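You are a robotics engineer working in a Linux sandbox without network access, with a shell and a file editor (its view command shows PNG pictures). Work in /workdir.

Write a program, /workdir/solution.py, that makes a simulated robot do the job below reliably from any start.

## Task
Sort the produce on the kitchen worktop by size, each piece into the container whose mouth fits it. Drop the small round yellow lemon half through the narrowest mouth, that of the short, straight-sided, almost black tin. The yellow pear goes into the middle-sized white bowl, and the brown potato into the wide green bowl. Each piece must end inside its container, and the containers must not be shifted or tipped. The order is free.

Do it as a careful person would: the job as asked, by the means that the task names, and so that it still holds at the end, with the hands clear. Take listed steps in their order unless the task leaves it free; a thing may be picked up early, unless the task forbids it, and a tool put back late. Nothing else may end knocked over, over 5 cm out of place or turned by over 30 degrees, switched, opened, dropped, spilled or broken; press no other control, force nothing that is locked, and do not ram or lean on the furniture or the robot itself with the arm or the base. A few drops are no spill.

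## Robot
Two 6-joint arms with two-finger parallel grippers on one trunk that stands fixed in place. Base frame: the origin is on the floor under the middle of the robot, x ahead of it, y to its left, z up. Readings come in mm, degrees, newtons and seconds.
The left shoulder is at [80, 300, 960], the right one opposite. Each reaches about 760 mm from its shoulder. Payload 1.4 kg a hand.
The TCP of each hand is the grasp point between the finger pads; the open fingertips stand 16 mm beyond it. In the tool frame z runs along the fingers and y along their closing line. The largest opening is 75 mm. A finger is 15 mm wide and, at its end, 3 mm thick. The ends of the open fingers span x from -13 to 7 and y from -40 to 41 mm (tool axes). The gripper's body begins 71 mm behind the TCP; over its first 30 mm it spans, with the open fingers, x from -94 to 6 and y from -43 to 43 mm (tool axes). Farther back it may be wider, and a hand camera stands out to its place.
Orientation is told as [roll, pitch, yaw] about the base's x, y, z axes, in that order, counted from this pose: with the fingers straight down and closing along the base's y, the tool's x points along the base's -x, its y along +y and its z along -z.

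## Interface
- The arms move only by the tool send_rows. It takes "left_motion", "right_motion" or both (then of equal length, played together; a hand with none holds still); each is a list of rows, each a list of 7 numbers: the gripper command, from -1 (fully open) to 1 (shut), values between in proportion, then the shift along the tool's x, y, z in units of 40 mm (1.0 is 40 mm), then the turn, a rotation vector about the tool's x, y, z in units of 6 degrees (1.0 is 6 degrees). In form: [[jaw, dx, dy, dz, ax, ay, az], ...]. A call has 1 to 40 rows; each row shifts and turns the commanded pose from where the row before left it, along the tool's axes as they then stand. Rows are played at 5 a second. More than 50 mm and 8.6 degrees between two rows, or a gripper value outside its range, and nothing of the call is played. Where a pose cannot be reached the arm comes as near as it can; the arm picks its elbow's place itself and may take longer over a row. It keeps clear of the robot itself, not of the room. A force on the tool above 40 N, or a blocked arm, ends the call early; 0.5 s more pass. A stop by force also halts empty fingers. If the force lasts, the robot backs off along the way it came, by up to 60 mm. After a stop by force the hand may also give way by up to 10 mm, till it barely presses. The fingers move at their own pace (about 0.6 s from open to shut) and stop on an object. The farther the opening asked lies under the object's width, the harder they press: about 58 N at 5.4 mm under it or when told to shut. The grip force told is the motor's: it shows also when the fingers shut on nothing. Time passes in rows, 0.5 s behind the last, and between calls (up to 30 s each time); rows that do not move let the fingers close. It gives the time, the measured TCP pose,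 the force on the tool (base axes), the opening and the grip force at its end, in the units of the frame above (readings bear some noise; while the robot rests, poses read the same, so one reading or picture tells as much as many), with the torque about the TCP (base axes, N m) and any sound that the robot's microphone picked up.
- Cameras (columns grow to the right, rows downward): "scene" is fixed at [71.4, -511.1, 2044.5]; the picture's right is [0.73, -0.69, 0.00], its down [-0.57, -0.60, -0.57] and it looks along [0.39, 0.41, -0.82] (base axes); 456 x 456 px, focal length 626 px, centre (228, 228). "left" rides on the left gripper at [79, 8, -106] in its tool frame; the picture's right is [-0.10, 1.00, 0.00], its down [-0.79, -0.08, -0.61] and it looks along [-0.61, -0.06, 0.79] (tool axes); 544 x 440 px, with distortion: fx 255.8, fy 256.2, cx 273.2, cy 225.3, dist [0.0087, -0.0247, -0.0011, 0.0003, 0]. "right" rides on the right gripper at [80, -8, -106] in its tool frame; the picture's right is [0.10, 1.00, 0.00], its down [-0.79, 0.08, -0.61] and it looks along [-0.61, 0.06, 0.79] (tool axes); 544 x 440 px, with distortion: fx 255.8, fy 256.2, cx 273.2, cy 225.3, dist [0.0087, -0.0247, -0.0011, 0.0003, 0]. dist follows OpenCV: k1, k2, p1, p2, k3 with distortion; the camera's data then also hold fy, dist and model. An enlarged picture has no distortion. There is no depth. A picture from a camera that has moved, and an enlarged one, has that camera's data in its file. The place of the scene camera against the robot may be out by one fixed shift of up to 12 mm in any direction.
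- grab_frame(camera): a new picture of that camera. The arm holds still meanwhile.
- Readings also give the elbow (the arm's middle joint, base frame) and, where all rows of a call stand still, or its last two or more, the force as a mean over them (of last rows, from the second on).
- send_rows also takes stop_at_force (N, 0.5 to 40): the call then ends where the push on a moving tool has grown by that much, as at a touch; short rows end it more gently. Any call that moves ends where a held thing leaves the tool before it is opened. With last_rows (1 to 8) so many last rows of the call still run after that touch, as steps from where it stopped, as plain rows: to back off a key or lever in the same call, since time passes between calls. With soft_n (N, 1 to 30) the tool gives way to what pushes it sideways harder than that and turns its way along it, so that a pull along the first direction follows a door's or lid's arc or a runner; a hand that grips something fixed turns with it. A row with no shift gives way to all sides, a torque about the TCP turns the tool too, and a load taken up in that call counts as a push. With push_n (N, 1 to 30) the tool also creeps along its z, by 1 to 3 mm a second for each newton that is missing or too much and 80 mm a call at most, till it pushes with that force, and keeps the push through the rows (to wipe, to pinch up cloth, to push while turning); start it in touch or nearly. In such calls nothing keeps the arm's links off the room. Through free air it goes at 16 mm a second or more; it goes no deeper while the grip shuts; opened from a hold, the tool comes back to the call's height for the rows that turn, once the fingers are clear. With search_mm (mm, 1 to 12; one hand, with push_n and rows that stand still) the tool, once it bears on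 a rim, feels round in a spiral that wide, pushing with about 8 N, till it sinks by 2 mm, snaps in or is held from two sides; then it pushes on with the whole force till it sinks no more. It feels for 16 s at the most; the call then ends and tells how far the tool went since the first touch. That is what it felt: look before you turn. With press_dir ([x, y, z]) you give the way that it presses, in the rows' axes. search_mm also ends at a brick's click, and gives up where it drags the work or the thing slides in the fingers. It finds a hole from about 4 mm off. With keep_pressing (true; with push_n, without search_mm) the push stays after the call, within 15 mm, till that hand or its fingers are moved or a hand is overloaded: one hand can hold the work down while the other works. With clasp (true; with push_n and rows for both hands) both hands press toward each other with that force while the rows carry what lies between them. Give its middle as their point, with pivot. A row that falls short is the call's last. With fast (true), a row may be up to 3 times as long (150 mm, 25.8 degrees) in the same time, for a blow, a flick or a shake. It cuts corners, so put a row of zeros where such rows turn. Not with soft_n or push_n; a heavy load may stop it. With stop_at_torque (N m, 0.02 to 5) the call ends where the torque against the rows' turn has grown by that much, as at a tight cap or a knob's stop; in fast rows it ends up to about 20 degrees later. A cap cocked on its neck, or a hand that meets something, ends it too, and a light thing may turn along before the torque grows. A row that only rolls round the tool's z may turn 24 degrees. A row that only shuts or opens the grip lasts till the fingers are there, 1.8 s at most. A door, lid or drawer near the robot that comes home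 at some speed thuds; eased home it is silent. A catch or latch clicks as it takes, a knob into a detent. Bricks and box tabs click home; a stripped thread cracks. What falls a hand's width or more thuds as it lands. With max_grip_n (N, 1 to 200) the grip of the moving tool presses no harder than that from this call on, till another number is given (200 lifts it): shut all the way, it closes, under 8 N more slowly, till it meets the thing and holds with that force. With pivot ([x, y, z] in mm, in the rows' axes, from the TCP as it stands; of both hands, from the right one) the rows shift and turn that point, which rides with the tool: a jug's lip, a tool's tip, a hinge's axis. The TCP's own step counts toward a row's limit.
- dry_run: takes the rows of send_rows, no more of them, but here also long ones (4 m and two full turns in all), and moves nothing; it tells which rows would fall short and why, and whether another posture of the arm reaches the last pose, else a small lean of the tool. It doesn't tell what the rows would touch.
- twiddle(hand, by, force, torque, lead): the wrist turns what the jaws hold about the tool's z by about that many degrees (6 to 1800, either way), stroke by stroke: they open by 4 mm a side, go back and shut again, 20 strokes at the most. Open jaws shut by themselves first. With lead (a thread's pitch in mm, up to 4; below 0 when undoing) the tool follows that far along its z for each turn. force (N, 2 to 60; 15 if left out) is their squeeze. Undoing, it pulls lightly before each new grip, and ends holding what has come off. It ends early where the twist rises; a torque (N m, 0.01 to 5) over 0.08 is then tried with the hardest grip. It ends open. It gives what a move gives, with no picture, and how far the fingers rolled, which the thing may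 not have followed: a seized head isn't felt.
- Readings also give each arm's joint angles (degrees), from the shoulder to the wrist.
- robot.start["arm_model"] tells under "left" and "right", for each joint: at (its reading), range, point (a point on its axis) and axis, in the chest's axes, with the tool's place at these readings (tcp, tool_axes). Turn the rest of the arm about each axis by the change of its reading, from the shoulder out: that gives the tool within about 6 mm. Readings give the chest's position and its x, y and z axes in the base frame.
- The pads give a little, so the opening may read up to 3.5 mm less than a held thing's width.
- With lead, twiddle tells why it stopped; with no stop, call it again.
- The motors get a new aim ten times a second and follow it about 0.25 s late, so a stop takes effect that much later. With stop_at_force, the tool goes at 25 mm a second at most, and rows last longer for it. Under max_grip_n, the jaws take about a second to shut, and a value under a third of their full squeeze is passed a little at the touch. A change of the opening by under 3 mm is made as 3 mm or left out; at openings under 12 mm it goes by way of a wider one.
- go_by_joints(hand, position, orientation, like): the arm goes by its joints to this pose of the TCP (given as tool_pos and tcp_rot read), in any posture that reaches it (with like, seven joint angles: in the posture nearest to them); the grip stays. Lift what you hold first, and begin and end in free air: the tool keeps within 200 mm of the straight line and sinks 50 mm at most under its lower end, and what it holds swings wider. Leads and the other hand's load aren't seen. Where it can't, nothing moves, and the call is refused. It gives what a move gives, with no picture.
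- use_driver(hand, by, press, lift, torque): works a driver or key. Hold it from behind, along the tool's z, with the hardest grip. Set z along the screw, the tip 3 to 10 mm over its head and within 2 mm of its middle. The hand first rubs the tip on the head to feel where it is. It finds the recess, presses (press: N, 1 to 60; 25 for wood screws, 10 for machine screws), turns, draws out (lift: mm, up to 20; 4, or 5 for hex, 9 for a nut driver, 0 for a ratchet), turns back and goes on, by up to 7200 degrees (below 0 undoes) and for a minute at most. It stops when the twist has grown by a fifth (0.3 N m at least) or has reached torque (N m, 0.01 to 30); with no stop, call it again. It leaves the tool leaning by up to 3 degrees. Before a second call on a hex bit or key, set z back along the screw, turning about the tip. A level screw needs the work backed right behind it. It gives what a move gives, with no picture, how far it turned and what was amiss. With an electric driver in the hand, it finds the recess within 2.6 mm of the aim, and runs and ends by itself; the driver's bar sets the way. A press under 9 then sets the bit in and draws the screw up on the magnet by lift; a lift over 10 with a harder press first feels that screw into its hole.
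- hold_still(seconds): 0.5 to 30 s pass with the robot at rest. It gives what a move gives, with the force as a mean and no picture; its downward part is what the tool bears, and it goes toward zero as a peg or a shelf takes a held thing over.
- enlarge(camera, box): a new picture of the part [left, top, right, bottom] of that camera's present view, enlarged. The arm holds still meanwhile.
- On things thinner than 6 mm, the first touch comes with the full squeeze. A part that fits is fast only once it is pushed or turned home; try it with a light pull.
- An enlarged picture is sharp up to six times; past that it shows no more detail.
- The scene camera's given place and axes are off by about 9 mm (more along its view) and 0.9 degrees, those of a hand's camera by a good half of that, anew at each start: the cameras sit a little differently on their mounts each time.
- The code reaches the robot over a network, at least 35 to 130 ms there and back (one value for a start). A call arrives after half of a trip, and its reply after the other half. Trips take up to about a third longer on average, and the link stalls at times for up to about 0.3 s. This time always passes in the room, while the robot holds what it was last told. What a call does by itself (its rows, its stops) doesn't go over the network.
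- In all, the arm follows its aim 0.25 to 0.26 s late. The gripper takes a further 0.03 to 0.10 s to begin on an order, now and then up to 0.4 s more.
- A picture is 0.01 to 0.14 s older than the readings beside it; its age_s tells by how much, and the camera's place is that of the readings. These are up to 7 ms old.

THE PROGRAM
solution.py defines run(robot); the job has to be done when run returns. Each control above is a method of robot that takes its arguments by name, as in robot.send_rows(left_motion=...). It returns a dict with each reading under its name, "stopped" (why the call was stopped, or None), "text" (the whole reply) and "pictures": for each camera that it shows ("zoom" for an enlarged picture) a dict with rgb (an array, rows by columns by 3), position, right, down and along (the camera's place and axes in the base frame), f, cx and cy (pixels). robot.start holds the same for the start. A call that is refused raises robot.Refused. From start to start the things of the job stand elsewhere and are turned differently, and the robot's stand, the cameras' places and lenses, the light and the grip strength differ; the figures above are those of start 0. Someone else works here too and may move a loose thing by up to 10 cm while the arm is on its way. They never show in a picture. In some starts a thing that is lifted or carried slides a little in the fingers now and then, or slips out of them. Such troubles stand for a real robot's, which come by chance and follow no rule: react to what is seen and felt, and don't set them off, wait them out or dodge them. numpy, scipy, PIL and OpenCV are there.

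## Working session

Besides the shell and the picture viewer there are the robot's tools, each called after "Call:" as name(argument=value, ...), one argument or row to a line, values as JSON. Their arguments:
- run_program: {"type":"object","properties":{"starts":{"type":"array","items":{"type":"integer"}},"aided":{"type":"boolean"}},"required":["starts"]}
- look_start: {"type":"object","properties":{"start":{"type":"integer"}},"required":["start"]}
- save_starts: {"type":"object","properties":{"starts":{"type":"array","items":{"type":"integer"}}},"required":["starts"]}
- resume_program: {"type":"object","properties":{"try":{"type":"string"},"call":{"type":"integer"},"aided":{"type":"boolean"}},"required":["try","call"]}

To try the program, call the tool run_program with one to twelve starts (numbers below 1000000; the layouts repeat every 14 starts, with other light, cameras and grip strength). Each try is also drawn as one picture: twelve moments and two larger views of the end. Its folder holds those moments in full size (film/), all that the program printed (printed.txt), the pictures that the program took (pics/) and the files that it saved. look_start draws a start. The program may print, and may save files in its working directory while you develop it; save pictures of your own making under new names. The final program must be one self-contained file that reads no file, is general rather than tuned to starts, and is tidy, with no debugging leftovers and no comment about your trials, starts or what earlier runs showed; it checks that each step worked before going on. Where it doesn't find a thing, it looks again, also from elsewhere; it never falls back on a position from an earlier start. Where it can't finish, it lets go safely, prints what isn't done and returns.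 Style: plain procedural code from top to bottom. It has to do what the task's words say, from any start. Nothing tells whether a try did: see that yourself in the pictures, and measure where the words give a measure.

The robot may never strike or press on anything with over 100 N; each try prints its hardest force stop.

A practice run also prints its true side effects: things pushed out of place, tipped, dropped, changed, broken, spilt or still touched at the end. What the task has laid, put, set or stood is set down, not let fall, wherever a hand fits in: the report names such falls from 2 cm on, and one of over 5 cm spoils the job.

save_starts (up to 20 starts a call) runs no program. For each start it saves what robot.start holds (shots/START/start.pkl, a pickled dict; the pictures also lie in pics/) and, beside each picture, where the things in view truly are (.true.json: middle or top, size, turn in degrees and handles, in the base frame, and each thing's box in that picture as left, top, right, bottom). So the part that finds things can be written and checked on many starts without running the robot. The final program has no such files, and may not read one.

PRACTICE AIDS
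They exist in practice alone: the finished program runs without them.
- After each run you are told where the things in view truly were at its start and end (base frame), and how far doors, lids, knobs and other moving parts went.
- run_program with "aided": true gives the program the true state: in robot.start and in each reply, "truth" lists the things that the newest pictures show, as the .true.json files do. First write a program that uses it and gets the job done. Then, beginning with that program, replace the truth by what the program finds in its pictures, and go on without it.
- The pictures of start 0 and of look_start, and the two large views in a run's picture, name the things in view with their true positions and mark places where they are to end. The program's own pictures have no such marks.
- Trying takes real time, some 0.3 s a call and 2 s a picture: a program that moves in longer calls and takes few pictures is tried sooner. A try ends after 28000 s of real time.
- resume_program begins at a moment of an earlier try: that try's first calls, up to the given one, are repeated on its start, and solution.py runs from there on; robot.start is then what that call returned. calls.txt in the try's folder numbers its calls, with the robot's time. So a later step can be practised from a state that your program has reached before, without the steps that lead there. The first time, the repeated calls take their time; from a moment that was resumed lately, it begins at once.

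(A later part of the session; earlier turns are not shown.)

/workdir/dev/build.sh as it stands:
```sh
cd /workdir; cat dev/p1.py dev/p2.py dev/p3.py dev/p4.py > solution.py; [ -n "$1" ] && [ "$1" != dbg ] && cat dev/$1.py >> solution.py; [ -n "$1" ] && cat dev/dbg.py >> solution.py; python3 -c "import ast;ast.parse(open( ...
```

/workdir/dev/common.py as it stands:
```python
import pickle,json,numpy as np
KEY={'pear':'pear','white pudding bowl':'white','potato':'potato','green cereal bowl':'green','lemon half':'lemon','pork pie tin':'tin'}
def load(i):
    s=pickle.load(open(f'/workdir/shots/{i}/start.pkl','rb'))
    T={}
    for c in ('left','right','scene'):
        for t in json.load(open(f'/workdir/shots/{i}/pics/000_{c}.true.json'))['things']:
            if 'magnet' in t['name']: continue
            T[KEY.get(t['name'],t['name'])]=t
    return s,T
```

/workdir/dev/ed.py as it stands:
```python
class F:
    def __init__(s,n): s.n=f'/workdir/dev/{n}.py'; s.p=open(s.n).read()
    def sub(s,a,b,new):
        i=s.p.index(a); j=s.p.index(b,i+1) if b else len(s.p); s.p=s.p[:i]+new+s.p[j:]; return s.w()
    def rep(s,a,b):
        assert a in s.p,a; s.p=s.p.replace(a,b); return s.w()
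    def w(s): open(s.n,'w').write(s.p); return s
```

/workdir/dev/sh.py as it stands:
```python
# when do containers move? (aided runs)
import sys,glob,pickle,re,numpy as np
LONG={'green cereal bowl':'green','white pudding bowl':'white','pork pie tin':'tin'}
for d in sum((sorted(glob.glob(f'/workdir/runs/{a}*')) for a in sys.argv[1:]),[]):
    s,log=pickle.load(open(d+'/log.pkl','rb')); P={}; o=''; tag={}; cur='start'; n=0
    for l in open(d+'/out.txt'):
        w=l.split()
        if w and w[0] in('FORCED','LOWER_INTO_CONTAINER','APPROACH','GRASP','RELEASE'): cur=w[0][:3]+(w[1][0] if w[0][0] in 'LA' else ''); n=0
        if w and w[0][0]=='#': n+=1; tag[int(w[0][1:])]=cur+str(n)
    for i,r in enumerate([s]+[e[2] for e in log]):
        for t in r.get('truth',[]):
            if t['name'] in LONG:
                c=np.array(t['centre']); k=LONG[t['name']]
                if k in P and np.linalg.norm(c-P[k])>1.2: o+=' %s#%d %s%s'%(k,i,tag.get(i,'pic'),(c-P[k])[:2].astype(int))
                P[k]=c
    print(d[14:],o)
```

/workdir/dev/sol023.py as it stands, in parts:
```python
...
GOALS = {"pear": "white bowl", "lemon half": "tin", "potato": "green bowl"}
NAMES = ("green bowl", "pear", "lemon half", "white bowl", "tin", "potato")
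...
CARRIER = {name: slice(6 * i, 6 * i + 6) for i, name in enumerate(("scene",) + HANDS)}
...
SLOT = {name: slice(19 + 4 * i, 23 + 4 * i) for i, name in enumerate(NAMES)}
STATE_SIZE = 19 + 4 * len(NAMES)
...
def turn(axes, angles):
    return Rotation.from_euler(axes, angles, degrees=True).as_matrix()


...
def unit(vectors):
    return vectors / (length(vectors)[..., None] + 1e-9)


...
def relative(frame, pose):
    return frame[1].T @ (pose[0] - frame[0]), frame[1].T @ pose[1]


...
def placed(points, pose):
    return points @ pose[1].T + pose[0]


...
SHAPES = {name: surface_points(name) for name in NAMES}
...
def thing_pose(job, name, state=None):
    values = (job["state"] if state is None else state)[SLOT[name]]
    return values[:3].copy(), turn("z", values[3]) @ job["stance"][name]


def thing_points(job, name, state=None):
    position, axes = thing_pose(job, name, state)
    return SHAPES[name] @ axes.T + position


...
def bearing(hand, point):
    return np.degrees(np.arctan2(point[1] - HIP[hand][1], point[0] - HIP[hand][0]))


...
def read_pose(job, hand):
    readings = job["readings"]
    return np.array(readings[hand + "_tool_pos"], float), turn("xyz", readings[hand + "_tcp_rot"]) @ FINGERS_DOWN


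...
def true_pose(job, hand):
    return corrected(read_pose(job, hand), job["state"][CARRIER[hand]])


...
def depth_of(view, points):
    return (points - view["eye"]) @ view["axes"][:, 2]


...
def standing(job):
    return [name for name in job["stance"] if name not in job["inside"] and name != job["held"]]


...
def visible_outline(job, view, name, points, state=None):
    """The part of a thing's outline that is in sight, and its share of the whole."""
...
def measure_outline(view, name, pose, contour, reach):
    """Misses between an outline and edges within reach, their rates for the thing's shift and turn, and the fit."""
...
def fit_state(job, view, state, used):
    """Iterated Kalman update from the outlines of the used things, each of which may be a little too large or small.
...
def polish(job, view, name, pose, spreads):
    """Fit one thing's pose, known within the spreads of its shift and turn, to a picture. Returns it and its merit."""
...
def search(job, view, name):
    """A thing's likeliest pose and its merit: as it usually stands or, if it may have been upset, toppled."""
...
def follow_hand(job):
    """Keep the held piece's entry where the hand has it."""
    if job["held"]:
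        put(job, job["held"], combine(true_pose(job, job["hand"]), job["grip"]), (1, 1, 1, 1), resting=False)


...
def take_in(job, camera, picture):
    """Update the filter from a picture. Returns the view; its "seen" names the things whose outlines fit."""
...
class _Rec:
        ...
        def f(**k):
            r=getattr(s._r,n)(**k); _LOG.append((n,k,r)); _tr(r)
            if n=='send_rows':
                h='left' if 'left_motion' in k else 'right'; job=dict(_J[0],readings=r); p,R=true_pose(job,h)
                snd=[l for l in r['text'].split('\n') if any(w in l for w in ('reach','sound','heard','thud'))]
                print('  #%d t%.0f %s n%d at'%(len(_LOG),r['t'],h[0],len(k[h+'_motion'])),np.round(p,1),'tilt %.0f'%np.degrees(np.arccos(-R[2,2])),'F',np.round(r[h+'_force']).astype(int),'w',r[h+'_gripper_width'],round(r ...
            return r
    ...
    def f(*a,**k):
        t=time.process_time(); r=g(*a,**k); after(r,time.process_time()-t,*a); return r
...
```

View /workdir/dev/v.png

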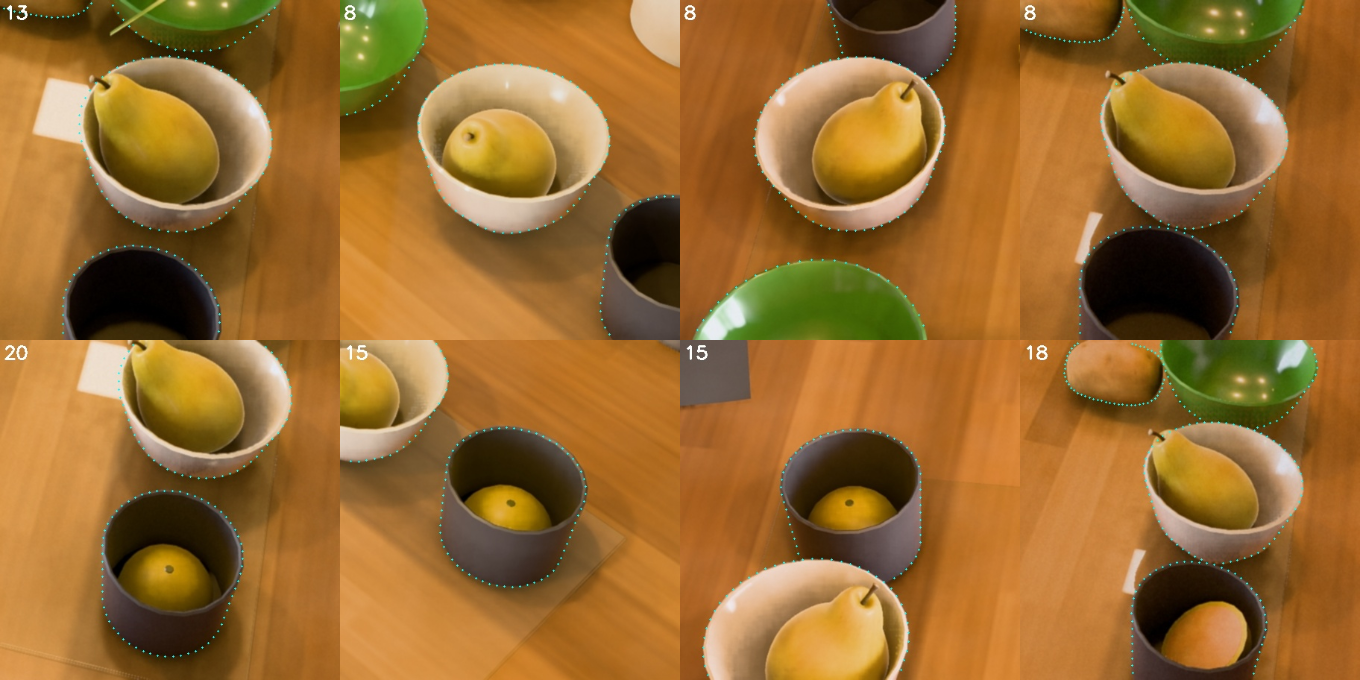

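```bash
cd /workdir && cat > dev/sz.py <<'EOF'
# outline residuals (mm, + = real thing larger) with things at their true places
import sys,glob,pickle,copy; sys.path.insert(0,'/workdir/dev')
from plan import *
import plan
from multiprocessing import Pool
plan.search=lambda *a:(None,0)
def one(d):
    cv2.setNumThreads(1); out=[]
    for k,(job,cam,pic,T) in enumerate(pickle.load(open(d+'/snaps.pkl','rb'))):
        if cam=='scene': continue
        v=take_in(job,cam,pic)
        if len(v['seen'])<3: continue
        offs={n:np.array(T[n]['centre'])-(thing_points(job,n).min(0)+thing_points(job,n).max(0))/2 for n in standing(job)}
        use=[n for n in v['seen'] if n not in('pear','potato')]
        if len(use)<2: continue
        off=np.mean([offs[n] for n in use],0); sp=np.full(STATE_SIZE,.3); sp[CARRIER[cam]]=5,5,5,2,2,2
        for n in standing(job):
            job['state'][SLOT[n]][:3]+=offs[n] if n in use else off
            if n not in use: sp[SLOT[n]]=4,4,1,5
        job['state'][CARRIER[cam]][:3]+=off@read_pose(job,cam)[1]; job['cov']=np.diag(sp**2); follow_hand(job)
        plan.SIZE_SPREAD=3; st,cov,fits=fit_state(job,v,job['state'].copy(),v['seen']); plan.SIZE_SPREAD=.5
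        for n in v['seen']:
            c,share=visible_outline(job,v,n,thing_points(job,n,st),st)
            if c and share>.55 and depth_of(v,c[0]).mean()<330:
                p=thing_pose(job,n,st); f=measure_outline(v,n,p,c,2); loc=(c[0]-p[0])@p[1]; nz=unit(f['rates'][:,:3])[:,2]
                out+=[(n,len(use),z,u,m) for z,u,m,w in zip(loc[:,2],nz,f['misses']/f['growth'],f['weights']) if w>.5*f['weights'].max()]
    return out
if __name__=='__main__':
    with Pool(2) as P: R=sum(P.map(one,sorted(glob.glob('/workdir/runs/023*'))),[])
    for n in NAMES:
        A=np.array([r[1:] for r in R if r[0]==n and r[1]>=3]); o=n+' n%d'%len(A)
        o+=' top %.1f bottom %.1f sides'%(np.median(A[A[:,2]>.7,3]),np.median(A[(A[:,2]<-.7)&(A[:,1]<SHAPES[n][:,2].min()+4),3]))
        e=np.linspace(SHAPES[n][:,2].min()-.01,SHAPES[n][:,2].max()+.01,7)
        for a,b in zip(e,e[1:]):
            s=(A[:,1]>=a)&(A[:,1]<b)&(abs(A[:,2])<.6)
            if s.sum()>20: o+=' z%d:%.1f'%((a+b)/2,np.median(A[s,3]))
        print(o)
    s,T=load(0); print({k:v.get('size') for k,v in T.items()})
EOF
OMP_NUM_THREADS=1 python3 dev/sz.py 2>/dev/null
```

```text
green bowl n1570 top -0.6 bottom -0.7 sides z25:-0.2 z35:-0.9 z45:-0.7 z55:-0.3
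pear n1400 top -0.4 bottom -0.3 sides z-24:-0.3 z-8:0.0 z8:0.0 z58:-0.2
lemon half n4196 top 0.3 bottom -0.0 sides z2:-0.0 z8:-0.1 z13:-0.0 z18:0.1
white bowl n4083 top 0.2 bottom 0.2 sides z27:-0.2 z38:-0.3 z49:-0.1 z60:0.2
tin n4390 top -0.1 bottom 0.0 sides z4:-0.1 z14:-0.1 z24:-0.2 z35:-0.2 z45:-0.2 z55:-0.2
potato n5226 top 0.2 bottom 0.3 sides z-13:0.5 z-4:0.3 z4:0.1 z13:0.4
{'pear': [70.0, 69.0, 99.0], 'white': [120.0, 114.0, 66.0], 'potato': [91.0, 66.0, 53.0], 'green': [140.0, 133.0, 61.0], 'lemon': [65.0, 65.0, 32.0], 'tin': [90.0, 90.0, 60.0], 'small glass board': [280.0, 300.0, 5.0]}
```

```bash
cd /workdir && cat > dev/hd2.py <<'EOF'
import sys,glob,pickle,copy; sys.path.insert(0,'/workdir/dev')
from plan import *
H=pickle.load(open('/tmp/H.pkl','rb'))
for sp in (6,1.5,.7,.2):
    E={}; last=None
    for s,k,job,v,T in H:
        job=dict(job,state=job['state'].copy(),cov=job['cov'].copy(),stance=dict(job['stance'])); n=job['held']; second=last==(s,k-1)
        if second: job['grip']=grip; follow_hand(job)
        c=GOALS[n]; P=thing_points(job,c); off=(P.min(0)+P.max(0))/2-T[c]['centre']; tp=true_pose(job,job['hand'])
        mid=(SHAPES[n].min(0)+SHAPES[n].max(0))/2; tr=np.array(T[n]['centre'])+off
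        p1,m=polish(job,v,n,thing_pose(job,n),(sp,sp,6,3,3,6)); grip=relative(tp,p1); last=s,k
        E.setdefault((n,second),[]).append(np.r_[(placed(mid,p1)-tr)@turn('z',bearing(job['hand'],tr)),m])
    for n in GOALS: print(sp,n[:3],*['%s±%s'%(np.mean(E[n,b],0).round(1),np.std(E[n,b],0)[:3].round(1)) for b in (False,True)])
EOF
python3 dev/hd2.py
```

```text
6 pea [ 2.3 -0.1  1.   0.6]±[1.  1.1 0.9] [ 3.6 -0.5  0.3  0.7]±[1.7 1.5 0.7]
6 lem [ 4.9  1.  -0.4  1. ]±[0.9 0.9 0.5] [ 6.4  0.8 -0.2  1. ]±[2.2 0.5 2.3]
6 pot [-0.6 -0.7 -1.   1. ]±[1.1 2.  0.6] [ 0.  -0.  -0.8  1. ]±[3.5 1.8 2.5]
1.5 pea [1.  0.  1.4 0.6]±[1.  1.  0.9] [1.2 0.2 0.4 0.6]±[1.6 1.  1. ]
1.5 lem [1.8 0.7 0.1 0.9]±[1.1 0.7 0.5] [ 2.3  0.4 -0.8  0.9]±[1.6 0.6 1.3]
1.5 pot [-0.3 -0.2 -1.   1. ]±[0.9 2.1 0.7] [-0.1  0.5 -0.9  1. ]±[3.2 2.  2.5]
0.7 pea [0.9 0.1 1.4 0.6]±[1.  1.  0.9] [1.1 0.3 0.4 0.6]±[1.6 0.8 1. ]
0.7 lem [1.4 0.6 0.2 0.9]±[1.2 0.7 0.5] [ 1.7  0.3 -0.9  0.9]±[1.6 0.6 1.2]
0.7 pot [-0.2  0.  -1.1  1. ]±[1.1 2.2 0.7] [-0.2  0.8 -0.9  1. ]±[3.3 2.2 2.5]
0.2 pea [0.9 0.1 1.4 0.6]±[1.  1.  0.9] [1.1 0.3 0.3 0.6]±[1.6 0.8 1. ]
0.2 lem [1.3 0.6 0.2 0.9]±[1.2 0.8 0.5] [ 1.5  0.2 -0.9  0.9]±[1.7 0.6 1.2]
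0.2 pot [-0.2  0.1 -1.1  1. ]±[1.1 2.3 0.7] [-0.2  1.  -0.9  1. ]±[3.3 2.2 2.5]
```

```bash
cd /workdir/dev && PYTHONPATH=. python3 - <<'EOF'
from ed import F
F('p3').rep('else (-3, 0, 3))','else (-2, 0, 5))')
f=F('p4')
f.rep('(6, 6, 6, 3, 3, 6)','(1.5, 1.5, 6, 3, 3, 6)')
f.rep('"""Look where the piece now sits in the fingers. Returns whether it is still held."""','"""Look how far the piece has sunk in the fingers. Returns whether it is still held."""')
EOF
rm -f ../runs/*/snaps.pkl; cd ..; sh dev/build.sh; awk 'length>120{print FILENAME": "FNR}' solution.py; python3 - <<'EOF'
import ast,re
s=open('/workdir/solution.py').read(); t=ast.parse(s)
names=[n.name for n in t.body if isinstance(n,ast.FunctionDef)]+[x.id for n in t.body if isinstance(n,ast.Assign) for y in n.targets for x in ast.walk(y) if isinstance(x,ast.Name)]
print([n for n in names if len(re.findall(r'\b'+n+r'\b',s))<2])
for n in t.body:
    if isinstance(n,ast.FunctionDef):
        st={x.id for x in ast.walk(n) if isinstance(x,ast.Name) and isinstance(x.ctx,ast.Store)}|{a.arg for a in n.args.args}; ld={x.id for x in ast.walk(n) if isinstance(x,ast.Name) and isinstance(x.ctx,ast.Load)}
        if st-ld-{'_'}: print(n.name,st-ld-{'_'})
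EOF
cat dev/p4.py
```

```text
1324 solution.py
[]
# ---------------------------------------------------------------- getting about and finding things

def travel(job, hand, goal):
    return move(job, hand, plan_route(job, hand, tilted_into_reach(job, hand, goal)), 22 if job["held"] else 30)


def high_pose(job, hand, heading, distance=260, height=175):
    position = HIP[hand] + distance * level(heading)
    position[2] = job["state"][WORKTOP] + height
    return tilted_into_reach(job, hand, (position, tool_axes(heading, 30)))


def park(job, hand, outward=0):
    pose = high_pose(job, hand, outward * np.sign(HIP[hand][1]))
    if length(true_pose(job, hand)[0] - pose[0]) > 40:
        travel(job, hand, pose)


def raise_hand(job, hand):
    """Rise straight up before anything else, for the hand may hang below the worktop's edge."""
    position, axes = true_pose(job, hand)
    risen = np.r_[position[:2], max(position[2], job["state"][WORKTOP] + 85)], axes
    move(job, hand, [risen, high_pose(job, hand, bearing(hand, position))], 30)
    park(job, hand)


def survey(job, names):
    """Look from one place after another until the named things are known. Returns whether they are."""
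    def all_known():
        return not set(names) & set(missing(job))

    for outward in (0, 55):
        if all_known():
            return True
        for hand in HANDS:
            park(job, hand, outward)
        if job["stance"]:
            look_closely(job, list(job["stance"]), 150)
        if not all_known():
            look(job, "scene")
    known = [thing_pose(job, name)[0] for name in job["stance"]]
    middle = np.mean(known, 0) if known else np.array([600., 0, 0])
    hands = sorted((hand for hand in HANDS if length((middle - HIP[hand])[:2]) < 850),
                   key=lambda hand: length(middle - HIP[hand]))
    for distance, aside in ((400, 0), (520, -15), (520, 15), (330, -45), (330, 45)):
        for hand in hands:
            if all_known():
                return True
            park(job, other_hand(hand))
            travel(job, hand, high_pose(job, hand, bearing(hand, middle) + aside, distance, 190))
            look(job, hand)
    return all_known()


# ---------------------------------------------------------------- picking up

def forget(job, piece):
    job["stance"].pop(piece, None)


def has_moved(job, piece, plan):
    """Whether the piece now lies so differently that the grasp has to be planned anew."""
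    return (length(thing_pose(job, piece)[0] - plan["middle"]) > 25
            or abs(long_axis(job, piece) @ plan["axes"][:, 1]) > plan["skew"] + .2)


def approach(job, piece, plan):
    """Bring the open fingers round the piece, looking again on the way. Returns whether it lies between them."""
    hand = plan["hand"]
    for distance in (60, 22, 0):
        if distance == 0:
            job["upset"].add(piece)
        expected = thing_pose(job, piece)[0]
        pose = tilted_into_reach(job, hand, shifted(grasp_pose(job, piece, plan["axes"]), distance * plan["way"]))
        if not move(job, hand, [pose], 15 if distance > 50 else 7) or piece not in look(job, hand)["seen"]:
            return False
        if has_moved(job, piece, plan) or length(thing_pose(job, piece)[0] - expected) > 5 + distance / 10:
            return False
    height = grasp_pose(job, piece, true_pose(job, hand)[1])[0][2]
    return trim_height(job, hand, height, 5, 4) and (not lies_flat(job, piece) or press_down(job, hand, 1.2))


def holding(job):
    return read_opening(job, job["hand"]) > NARROWEST_HOLD


def check_hold(job):
    """Look how far the piece has sunk in the fingers. Returns whether it is still held."""
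    hand, piece = job["hand"], job["held"]
    if holding(job):
        view = look(job, hand)
        pose, merit = polish(job, view, piece, thing_pose(job, piece), (1.5, 1.5, 6, 3, 3, 6))
        if merit > .25:
            job["grip"] = relative(true_pose(job, hand), pose)
    return holding(job)


def lift(job, piece, heading):
    hand = job["hand"]
    pose = true_pose(job, hand)
    position, axes = relative(pose, thing_pose(job, piece))
    job.update(held=piece, grip=(position * [1, 0, 1], axes), taken=pose, width=read_opening(job, hand))
    job["weight"][hand] = WEIGHTS[piece]
    points = placed(np.vstack([gripper_points(read_opening(job, hand)), load_points(job)]), pose)
    way = way_out(job, points, others(job, piece), heading, (0, 15, 30, 45))
    rise = top_of(job, GOALS[piece]) + OVER_RIM - job["state"][WORKTOP]
    job["lifted"] = tilted_into_reach(job, hand, shifted(pose, way * rise / way[2]))
    return move(job, hand, [job["lifted"]], 10) and check_hold(job)


def has_slid(job):
    """Whether the fingers have closed farther since the grasp: off its widest part, the piece is apt to slip out."""
    return job["width"] - read_opening(job, job["hand"]) > (.9 if lies_flat(job, job["held"]) else 2)


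def pick_up(job, piece):
    """Take the piece and lift it above its container's rim. Returns whether the hand holds it."""
    for _ in range(5):
        plan = plan_grasp(job, piece)
        if not plan:
            break
        hand = job["hand"] = plan["hand"]
        park(job, other_hand(hand))
        standoff = shifted(grasp_pose(job, piece, plan["axes"]), 130 * plan["way"])
        job["opening"][hand] = FULL_OPENING
        if not travel(job, hand, standoff) or piece not in look(job, hand)["seen"]:
            break
        if has_moved(job, piece, plan):
            continue
        if approach(job, piece, plan) and set_opening(job, hand, 0) > NARROWEST_HOLD:
            return lift(job, piece, plan["heading"])
        set_opening(job, hand, FULL_OPENING)
        move(job, hand, [tilted_into_reach(job, hand, standoff)], 15)
        if piece not in look(job, hand)["seen"]:
            break
    forget(job, piece)
    return False


# ---------------------------------------------------------------- putting down

def lower_into_container(job):
    """Carry the held piece over its container and lower it in. Returns whether it got there."""
    hand, container = job["hand"], GOALS[job["held"]]
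    for _ in range(4):
        plan, foot = plan_release(job), thing_pose(job, container)[0]
        if not (plan and travel(job, hand, plan["over"]) and check_hold(job)):
            return False
        if length(thing_pose(job, container)[0] - foot) < 10:
            break
    plan = plan_release(job)
    if not plan:
        return False
    above = shifted(plan["down"], .7 * UP * (plan["over"][0] - plan["down"][0]))
    return move(job, hand, [above, plan["down"]], 5) and trim_height(job, hand, plan["down"][0][2], 2.5, 3)


def set_back(job):
    """Put the held piece down where it was taken from."""
    sunk = -height_over_worktop(job, placed(load_points(job), job["taken"]))
    if travel(job, job["hand"], job["lifted"]):
        move(job, job["hand"], [shifted(job["taken"], UP * max(sunk, 0))], 8)


def let_go(job):
    """Open the fingers a little and draw them out, clear of the things."""
    hand, piece = job["hand"], job["held"]
    set_opening(job, hand, read_opening(job, hand) + RELEASE_GAP)
    job["held"], job["weight"][hand] = None, 0
    forget(job, piece)
    pose = true_pose(job, hand)
    points = placed(gripper_points(read_opening(job, hand)), pose)
    way = way_out(job, points, others(job, piece), bearing(hand, pose[0]), (20, 35, 5, 50))
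    move(job, hand, [tilted_into_reach(job, hand, shifted(pose, distance * way)) for distance in (30, 85)], 10)


def peer_into(job, container):
    """A picture from above the container, with the hand rolled so that its camera looks down past the fingers."""
    hand, foot = job["hand"], thing_pose(job, container)[0]
    heading = bearing(hand, foot)
    axes = tool_axes(heading, 35, roll=90)
    park(job, hand)
    travel(job, hand, (foot + 190 * UP - 70 * level(heading) - 25 * axes[:, 0], axes))
    view = look(job, hand)
    park(job, hand)
    return view


def confirm_inside(job, piece, expected):
    """Look for a piece that has left the hand in its container. Returns whether it is there.

    Unless it is expected there, the looking ends as soon as it shows on the worktop.
    """
    container = GOALS[piece]
    for outward in (0, 55, None):
        if outward is None:
            view = peer_into(job, container)
        else:
            for hand in HANDS:
                park(job, hand, outward)
            view = look_closely(job, [container], 110 if expected else 180)
        if colour_inside(job, view, piece) > .3:
            put(job, piece, pose_inside(job, piece), (1, 1, 1, 1), resting=False)
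            job["inside"][piece] = container
            return True
        if piece in job["stance"] and not expected:
            break
    return False


def sort_piece(job, piece):
    """Try until the piece is seen in its container, cannot be found, or has used up its attempts."""
    for attempt in range(4):
        if piece in job["inside"] or not survey(job, [piece, GOALS[piece]]):
            return
        arrived = pick_up(job, piece) and not (attempt < 3 and has_slid(job)) and lower_into_container(job)
        if job["held"]:
            if holding(job) and not arrived:
                set_back(job)
            let_go(job)
            confirm_inside(job, piece, arrived)


def run(robot):
    job = new_job(robot)
    for hand in HANDS:
        calibrate_mount(job, hand, robot.start["pictures"][hand])
    take_in(job, "scene", robot.start["pictures"]["scene"])
    for hand in HANDS:
        raise_hand(job, hand)
        calibrate_mount(job, hand, robot.grab_frame(camera=hand)["pictures"][hand])
    if job["stance"]:
        look_closely(job, list(job["stance"]), 120)
    survey(job, NAMES)
    job["upset"].update(missing(job))
    for _ in range(3):
        for piece in GOALS:
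            sort_piece(job, piece)
    for hand in HANDS:
        park(job, hand)
    for piece, container in GOALS.items():
        if piece not in job["inside"]:
            print(f"Not done: the {piece} is not seen in the {container}.")
```

```bash
cd /workdir && python3 - <<'EOF'
import glob,re
C={'pea':'whi','lem':'tin','pot':'gre'}; O={k:[] for k in C}
for d in sorted(glob.glob('runs/01[7]*')+glob.glob('runs/02*')):
    for l in open(d+'/out.txt'):
        if l.startswith('GRASP'): cur=l.split()[1][:3]
        if l.startswith('LOOK'): last=l
        if l.startswith('LOWER_INTO_CONTAINER True'):
            m=re.search(C[cur]+r' (\S+)/(\S\S\S)',last); O[cur].append((float(m[1]),float(m[2])) if m else (0,0))
for k in O: print(k,len(O[k]),sorted(O[k])[:6],min(s for _,s in O[k]))
EOF
```

```text
pea 42 [(0.66, 0.5), (0.69, 0.6), (0.69, 0.6), (0.71, 0.6), (0.75, 0.6), (0.75, 0.6)] 0.5
lem 37 [(0.66, 0.6), (0.79, 0.6), (0.8, 0.6), (0.82, 0.6), (0.87, 0.6), (0.9, 0.7)] 0.5
pot 42 [(0.2, 0.6), (0.21, 0.6), (0.26, 0.6), (0.29, 0.6), (0.5, 0.7), (0.69, 0.8)] 0.5
```

```bash
cd /workdir && python3 - <<'EOF'
import glob,re,cv2,numpy as np
ims=[]
for d in sorted(glob.glob('runs/01[7]*')+glob.glob('runs/02*')):
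    for l in open(d+'/out.txt'):
        if l.startswith('GRASP'): cur=l.split()[1][:3]
        if l.startswith('LOOK'): last=l
        if l.startswith('LOWER_INTO_CONTAINER True') and cur=='pot':
            m=re.search(r'gre (\S+)/(\S\S\S)',last)
            if float(m[1])<.55: print(d,last[:150].strip()); ims.append(cv2.imread(d+'/o%02d.jpg'%int(last.split()[1])))
cv2.imwrite('dev/v.png',np.hstack([ims[0],ims[1],ims[-1]]))
EOF
```

```text
runs/017_start3 LOOK 24 left z926.9 [7.2, 1.7, 2.6, -1.6, 4.8, 2.9]  gre 0.26/0.6[-4,-3,8] whi 0.67/0.5[-5,-3,8]
runs/020_start17 LOOK 26 left z934.0 [4.6, 7.1, 1.0, -0.8, 5.0, 1.8]  gre 0.20/0.6[29,-6,12] whi 0.07/0.3[-2,2,11]
runs/021_start20 LOOK 39 left z919.5 [-4.9, -4.9, -5.1, 1.9, -2.4, -1.2]  gre 0.21/0.6[6,-7,-4] whi 0.71/0.3[1,-7,-5]
runs/021_start22 LOOK 47 left z915.4 [8.6, 2.2, 6.8, -0.3, 2.9, 3.9]  gre 0.50/0.7[13,-9,-2] whi 0.34/0.4[0,-2,-2]
runs/023_start31 LOOK 21 left z921.0 [9.3, 3.3, 1.8, -0.9, 4.9, 3.1]  gre 0.29/0.6[-3,-3,9] whi 0.67/0.5[-5,-4,8]
```

View /workdir/dev/v.png

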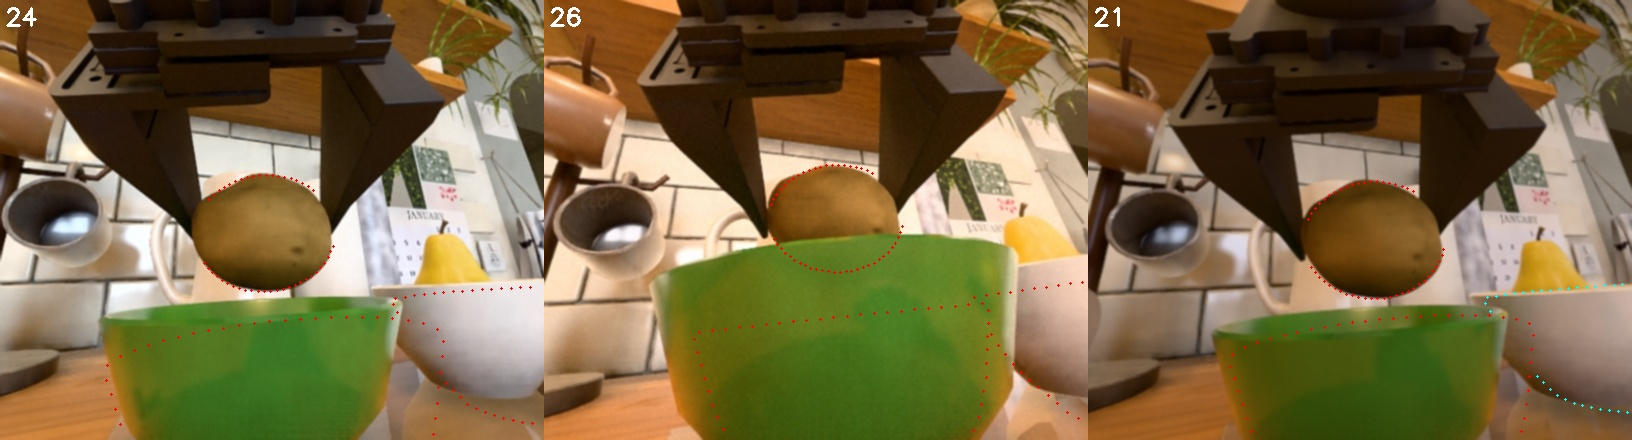

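```bash
cd /workdir && cat dev/p4.py
```

```text
# ---------------------------------------------------------------- getting about and finding things

def travel(job, hand, goal):
    return move(job, hand, plan_route(job, hand, tilted_into_reach(job, hand, goal)), 22 if job["held"] else 30)


def high_pose(job, hand, heading, distance=260, height=175):
    position = HIP[hand] + distance * level(heading)
    position[2] = job["state"][WORKTOP] + height
    return tilted_into_reach(job, hand, (position, tool_axes(heading, 30)))


def park(job, hand, outward=0):
    pose = high_pose(job, hand, outward * np.sign(HIP[hand][1]))
    if length(true_pose(job, hand)[0] - pose[0]) > 40:
        travel(job, hand, pose)


def raise_hand(job, hand):
    """Rise straight up before anything else, for the hand may hang below the worktop's edge."""
    position, axes = true_pose(job, hand)
    risen = np.r_[position[:2], max(position[2], job["state"][WORKTOP] + 85)], axes
    move(job, hand, [risen, high_pose(job, hand, bearing(hand, position))], 30)
    park(job, hand)


def survey(job, names):
    """Look from one place after another until the named things are known. Returns whether they are."""
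    def all_known():
        return not set(names) & set(missing(job))

    for outward in (0, 55):
        if all_known():
            return True
        for hand in HANDS:
            park(job, hand, outward)
        if job["stance"]:
            look_closely(job, list(job["stance"]), 150)
        if not all_known():
            look(job, "scene")
    known = [thing_pose(job, name)[0] for name in job["stance"]]
    middle = np.mean(known, 0) if known else np.array([600., 0, 0])
    hands = sorted((hand for hand in HANDS if length((middle - HIP[hand])[:2]) < 850),
                   key=lambda hand: length(middle - HIP[hand]))
    for distance, aside in ((400, 0), (520, -15), (520, 15), (330, -45), (330, 45)):
        for hand in hands:
            if all_known():
                return True
            park(job, other_hand(hand))
            travel(job, hand, high_pose(job, hand, bearing(hand, middle) + aside, distance, 190))
            look(job, hand)
    return all_known()


# ---------------------------------------------------------------- picking up

def forget(job, piece):
    job["stance"].pop(piece, None)


def has_moved(job, piece, plan):
    """Whether the piece now lies so differently that the grasp has to be planned anew."""
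    return (length(thing_pose(job, piece)[0] - plan["middle"]) > 25
            or abs(long_axis(job, piece) @ plan["axes"][:, 1]) > plan["skew"] + .2)


def approach(job, piece, plan):
    """Bring the open fingers round the piece, looking again on the way. Returns whether it lies between them."""
    hand = plan["hand"]
    for distance in (60, 22, 0):
        if distance == 0:
            job["upset"].add(piece)
        expected = thing_pose(job, piece)[0]
        pose = tilted_into_reach(job, hand, shifted(grasp_pose(job, piece, plan["axes"]), distance * plan["way"]))
        if not move(job, hand, [pose], 15 if distance > 50 else 7) or piece not in look(job, hand)["seen"]:
            return False
        if has_moved(job, piece, plan) or length(thing_pose(job, piece)[0] - expected) > 5 + distance / 10:
            return False
    height = grasp_pose(job, piece, true_pose(job, hand)[1])[0][2]
    return trim_height(job, hand, height, 5, 4) and (not lies_flat(job, piece) or press_down(job, hand, 1.2))


def holding(job):
    return read_opening(job, job["hand"]) > NARROWEST_HOLD


def check_hold(job):
    """Look how far the piece has sunk in the fingers. Returns whether it is still held."""
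    hand, piece = job["hand"], job["held"]
    if holding(job):
        view = look(job, hand)
        pose, merit = polish(job, view, piece, thing_pose(job, piece), (1.5, 1.5, 6, 3, 3, 6))
        if merit > .25:
            job["grip"] = relative(true_pose(job, hand), pose)
    return holding(job)


def lift(job, piece, heading):
    hand = job["hand"]
    pose = true_pose(job, hand)
    position, axes = relative(pose, thing_pose(job, piece))
    job.update(held=piece, grip=(position * [1, 0, 1], axes), taken=pose, width=read_opening(job, hand))
    job["weight"][hand] = WEIGHTS[piece]
    points = placed(np.vstack([gripper_points(read_opening(job, hand)), load_points(job)]), pose)
    way = way_out(job, points, others(job, piece), heading, (0, 15, 30, 45))
    rise = top_of(job, GOALS[piece]) + OVER_RIM - job["state"][WORKTOP]
    job["lifted"] = tilted_into_reach(job, hand, shifted(pose, way * rise / way[2]))
    return move(job, hand, [job["lifted"]], 10) and check_hold(job)


def has_slid(job):
    """Whether the fingers have closed farther since the grasp: off its widest part, the piece is apt to slip out."""
    return job["width"] - read_opening(job, job["hand"]) > (.9 if lies_flat(job, job["held"]) else 2)


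def pick_up(job, piece):
    """Take the piece and lift it above its container's rim. Returns whether the hand holds it."""
    for _ in range(5):
        plan = plan_grasp(job, piece)
        if not plan:
            break
        hand = job["hand"] = plan["hand"]
        park(job, other_hand(hand))
        standoff = shifted(grasp_pose(job, piece, plan["axes"]), 130 * plan["way"])
        job["opening"][hand] = FULL_OPENING
        if not travel(job, hand, standoff) or piece not in look(job, hand)["seen"]:
            break
        if has_moved(job, piece, plan):
            continue
        if approach(job, piece, plan) and set_opening(job, hand, 0) > NARROWEST_HOLD:
            return lift(job, piece, plan["heading"])
        set_opening(job, hand, FULL_OPENING)
        move(job, hand, [tilted_into_reach(job, hand, standoff)], 15)
        if piece not in look(job, hand)["seen"]:
            break
    forget(job, piece)
    return False


# ---------------------------------------------------------------- putting down

def lower_into_container(job):
    """Carry the held piece over its container and lower it in. Returns whether it got there."""
    hand, container = job["hand"], GOALS[job["held"]]
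    for _ in range(4):
        plan, foot = plan_release(job), thing_pose(job, container)[0]
        if not (plan and travel(job, hand, plan["over"]) and check_hold(job)):
            return False
        if length(thing_pose(job, container)[0] - foot) < 10:
            break
    plan = plan_release(job)
    if not plan:
        return False
    above = shifted(plan["down"], .7 * UP * (plan["over"][0] - plan["down"][0]))
    return move(job, hand, [above, plan["down"]], 5) and trim_height(job, hand, plan["down"][0][2], 2.5, 3)


def set_back(job):
    """Put the held piece down where it was taken from."""
    sunk = -height_over_worktop(job, placed(load_points(job), job["taken"]))
    if travel(job, job["hand"], job["lifted"]):
        move(job, job["hand"], [shifted(job["taken"], UP * max(sunk, 0))], 8)


def let_go(job):
    """Open the fingers a little and draw them out, clear of the things."""
    hand, piece = job["hand"], job["held"]
    set_opening(job, hand, read_opening(job, hand) + RELEASE_GAP)
    job["held"], job["weight"][hand] = None, 0
    forget(job, piece)
    pose = true_pose(job, hand)
    points = placed(gripper_points(read_opening(job, hand)), pose)
    way = way_out(job, points, others(job, piece), bearing(hand, pose[0]), (20, 35, 5, 50))
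    move(job, hand, [tilted_into_reach(job, hand, shifted(pose, distance * way)) for distance in (30, 85)], 10)


def peer_into(job, container):
    """A picture from above the container, with the hand rolled so that its camera looks down past the fingers."""
    hand, foot = job["hand"], thing_pose(job, container)[0]
    heading = bearing(hand, foot)
    axes = tool_axes(heading, 35, roll=90)
    park(job, hand)
    travel(job, hand, (foot + 190 * UP - 70 * level(heading) - 25 * axes[:, 0], axes))
    view = look(job, hand)
    park(job, hand)
    return view


def confirm_inside(job, piece, expected):
    """Look for a piece that has left the hand in its container. Returns whether it is there.

    Unless it is expected there, the looking ends as soon as it shows on the worktop.
    """
    container = GOALS[piece]
    for outward in (0, 55, None):
        if outward is None:
            view = peer_into(job, container)
        else:
            for hand in HANDS:
                park(job, hand, outward)
            view = look_closely(job, [container], 110 if expected else 180)
        if colour_inside(job, view, piece) > .3:
            put(job, piece, pose_inside(job, piece), (1, 1, 1, 1), resting=False)
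            job["inside"][piece] = container
            return True
        if piece in job["stance"] and not expected:
            break
    return False


def sort_piece(job, piece):
    """Try until the piece is seen in its container, cannot be found, or has used up its attempts."""
    for attempt in range(4):
        if piece in job["inside"] or not survey(job, [piece, GOALS[piece]]):
            return
        arrived = pick_up(job, piece) and not (attempt < 3 and has_slid(job)) and lower_into_container(job)
        if job["held"]:
            if holding(job) and not arrived:
                set_back(job)
            let_go(job)
            confirm_inside(job, piece, arrived)


def run(robot):
    job = new_job(robot)
    for hand in HANDS:
        calibrate_mount(job, hand, robot.start["pictures"][hand])
    take_in(job, "scene", robot.start["pictures"]["scene"])
    for hand in HANDS:
        raise_hand(job, hand)
        calibrate_mount(job, hand, robot.grab_frame(camera=hand)["pictures"][hand])
    if job["stance"]:
        look_closely(job, list(job["stance"]), 120)
    survey(job, NAMES)
    job["upset"].update(missing(job))
    for _ in range(3):
        for piece in GOALS:
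            sort_piece(job, piece)
    for hand in HANDS:
        park(job, hand)
    for piece, container in GOALS.items():
        if piece not in job["inside"]:
            print(f"Not done: the {piece} is not seen in the {container}.")
```

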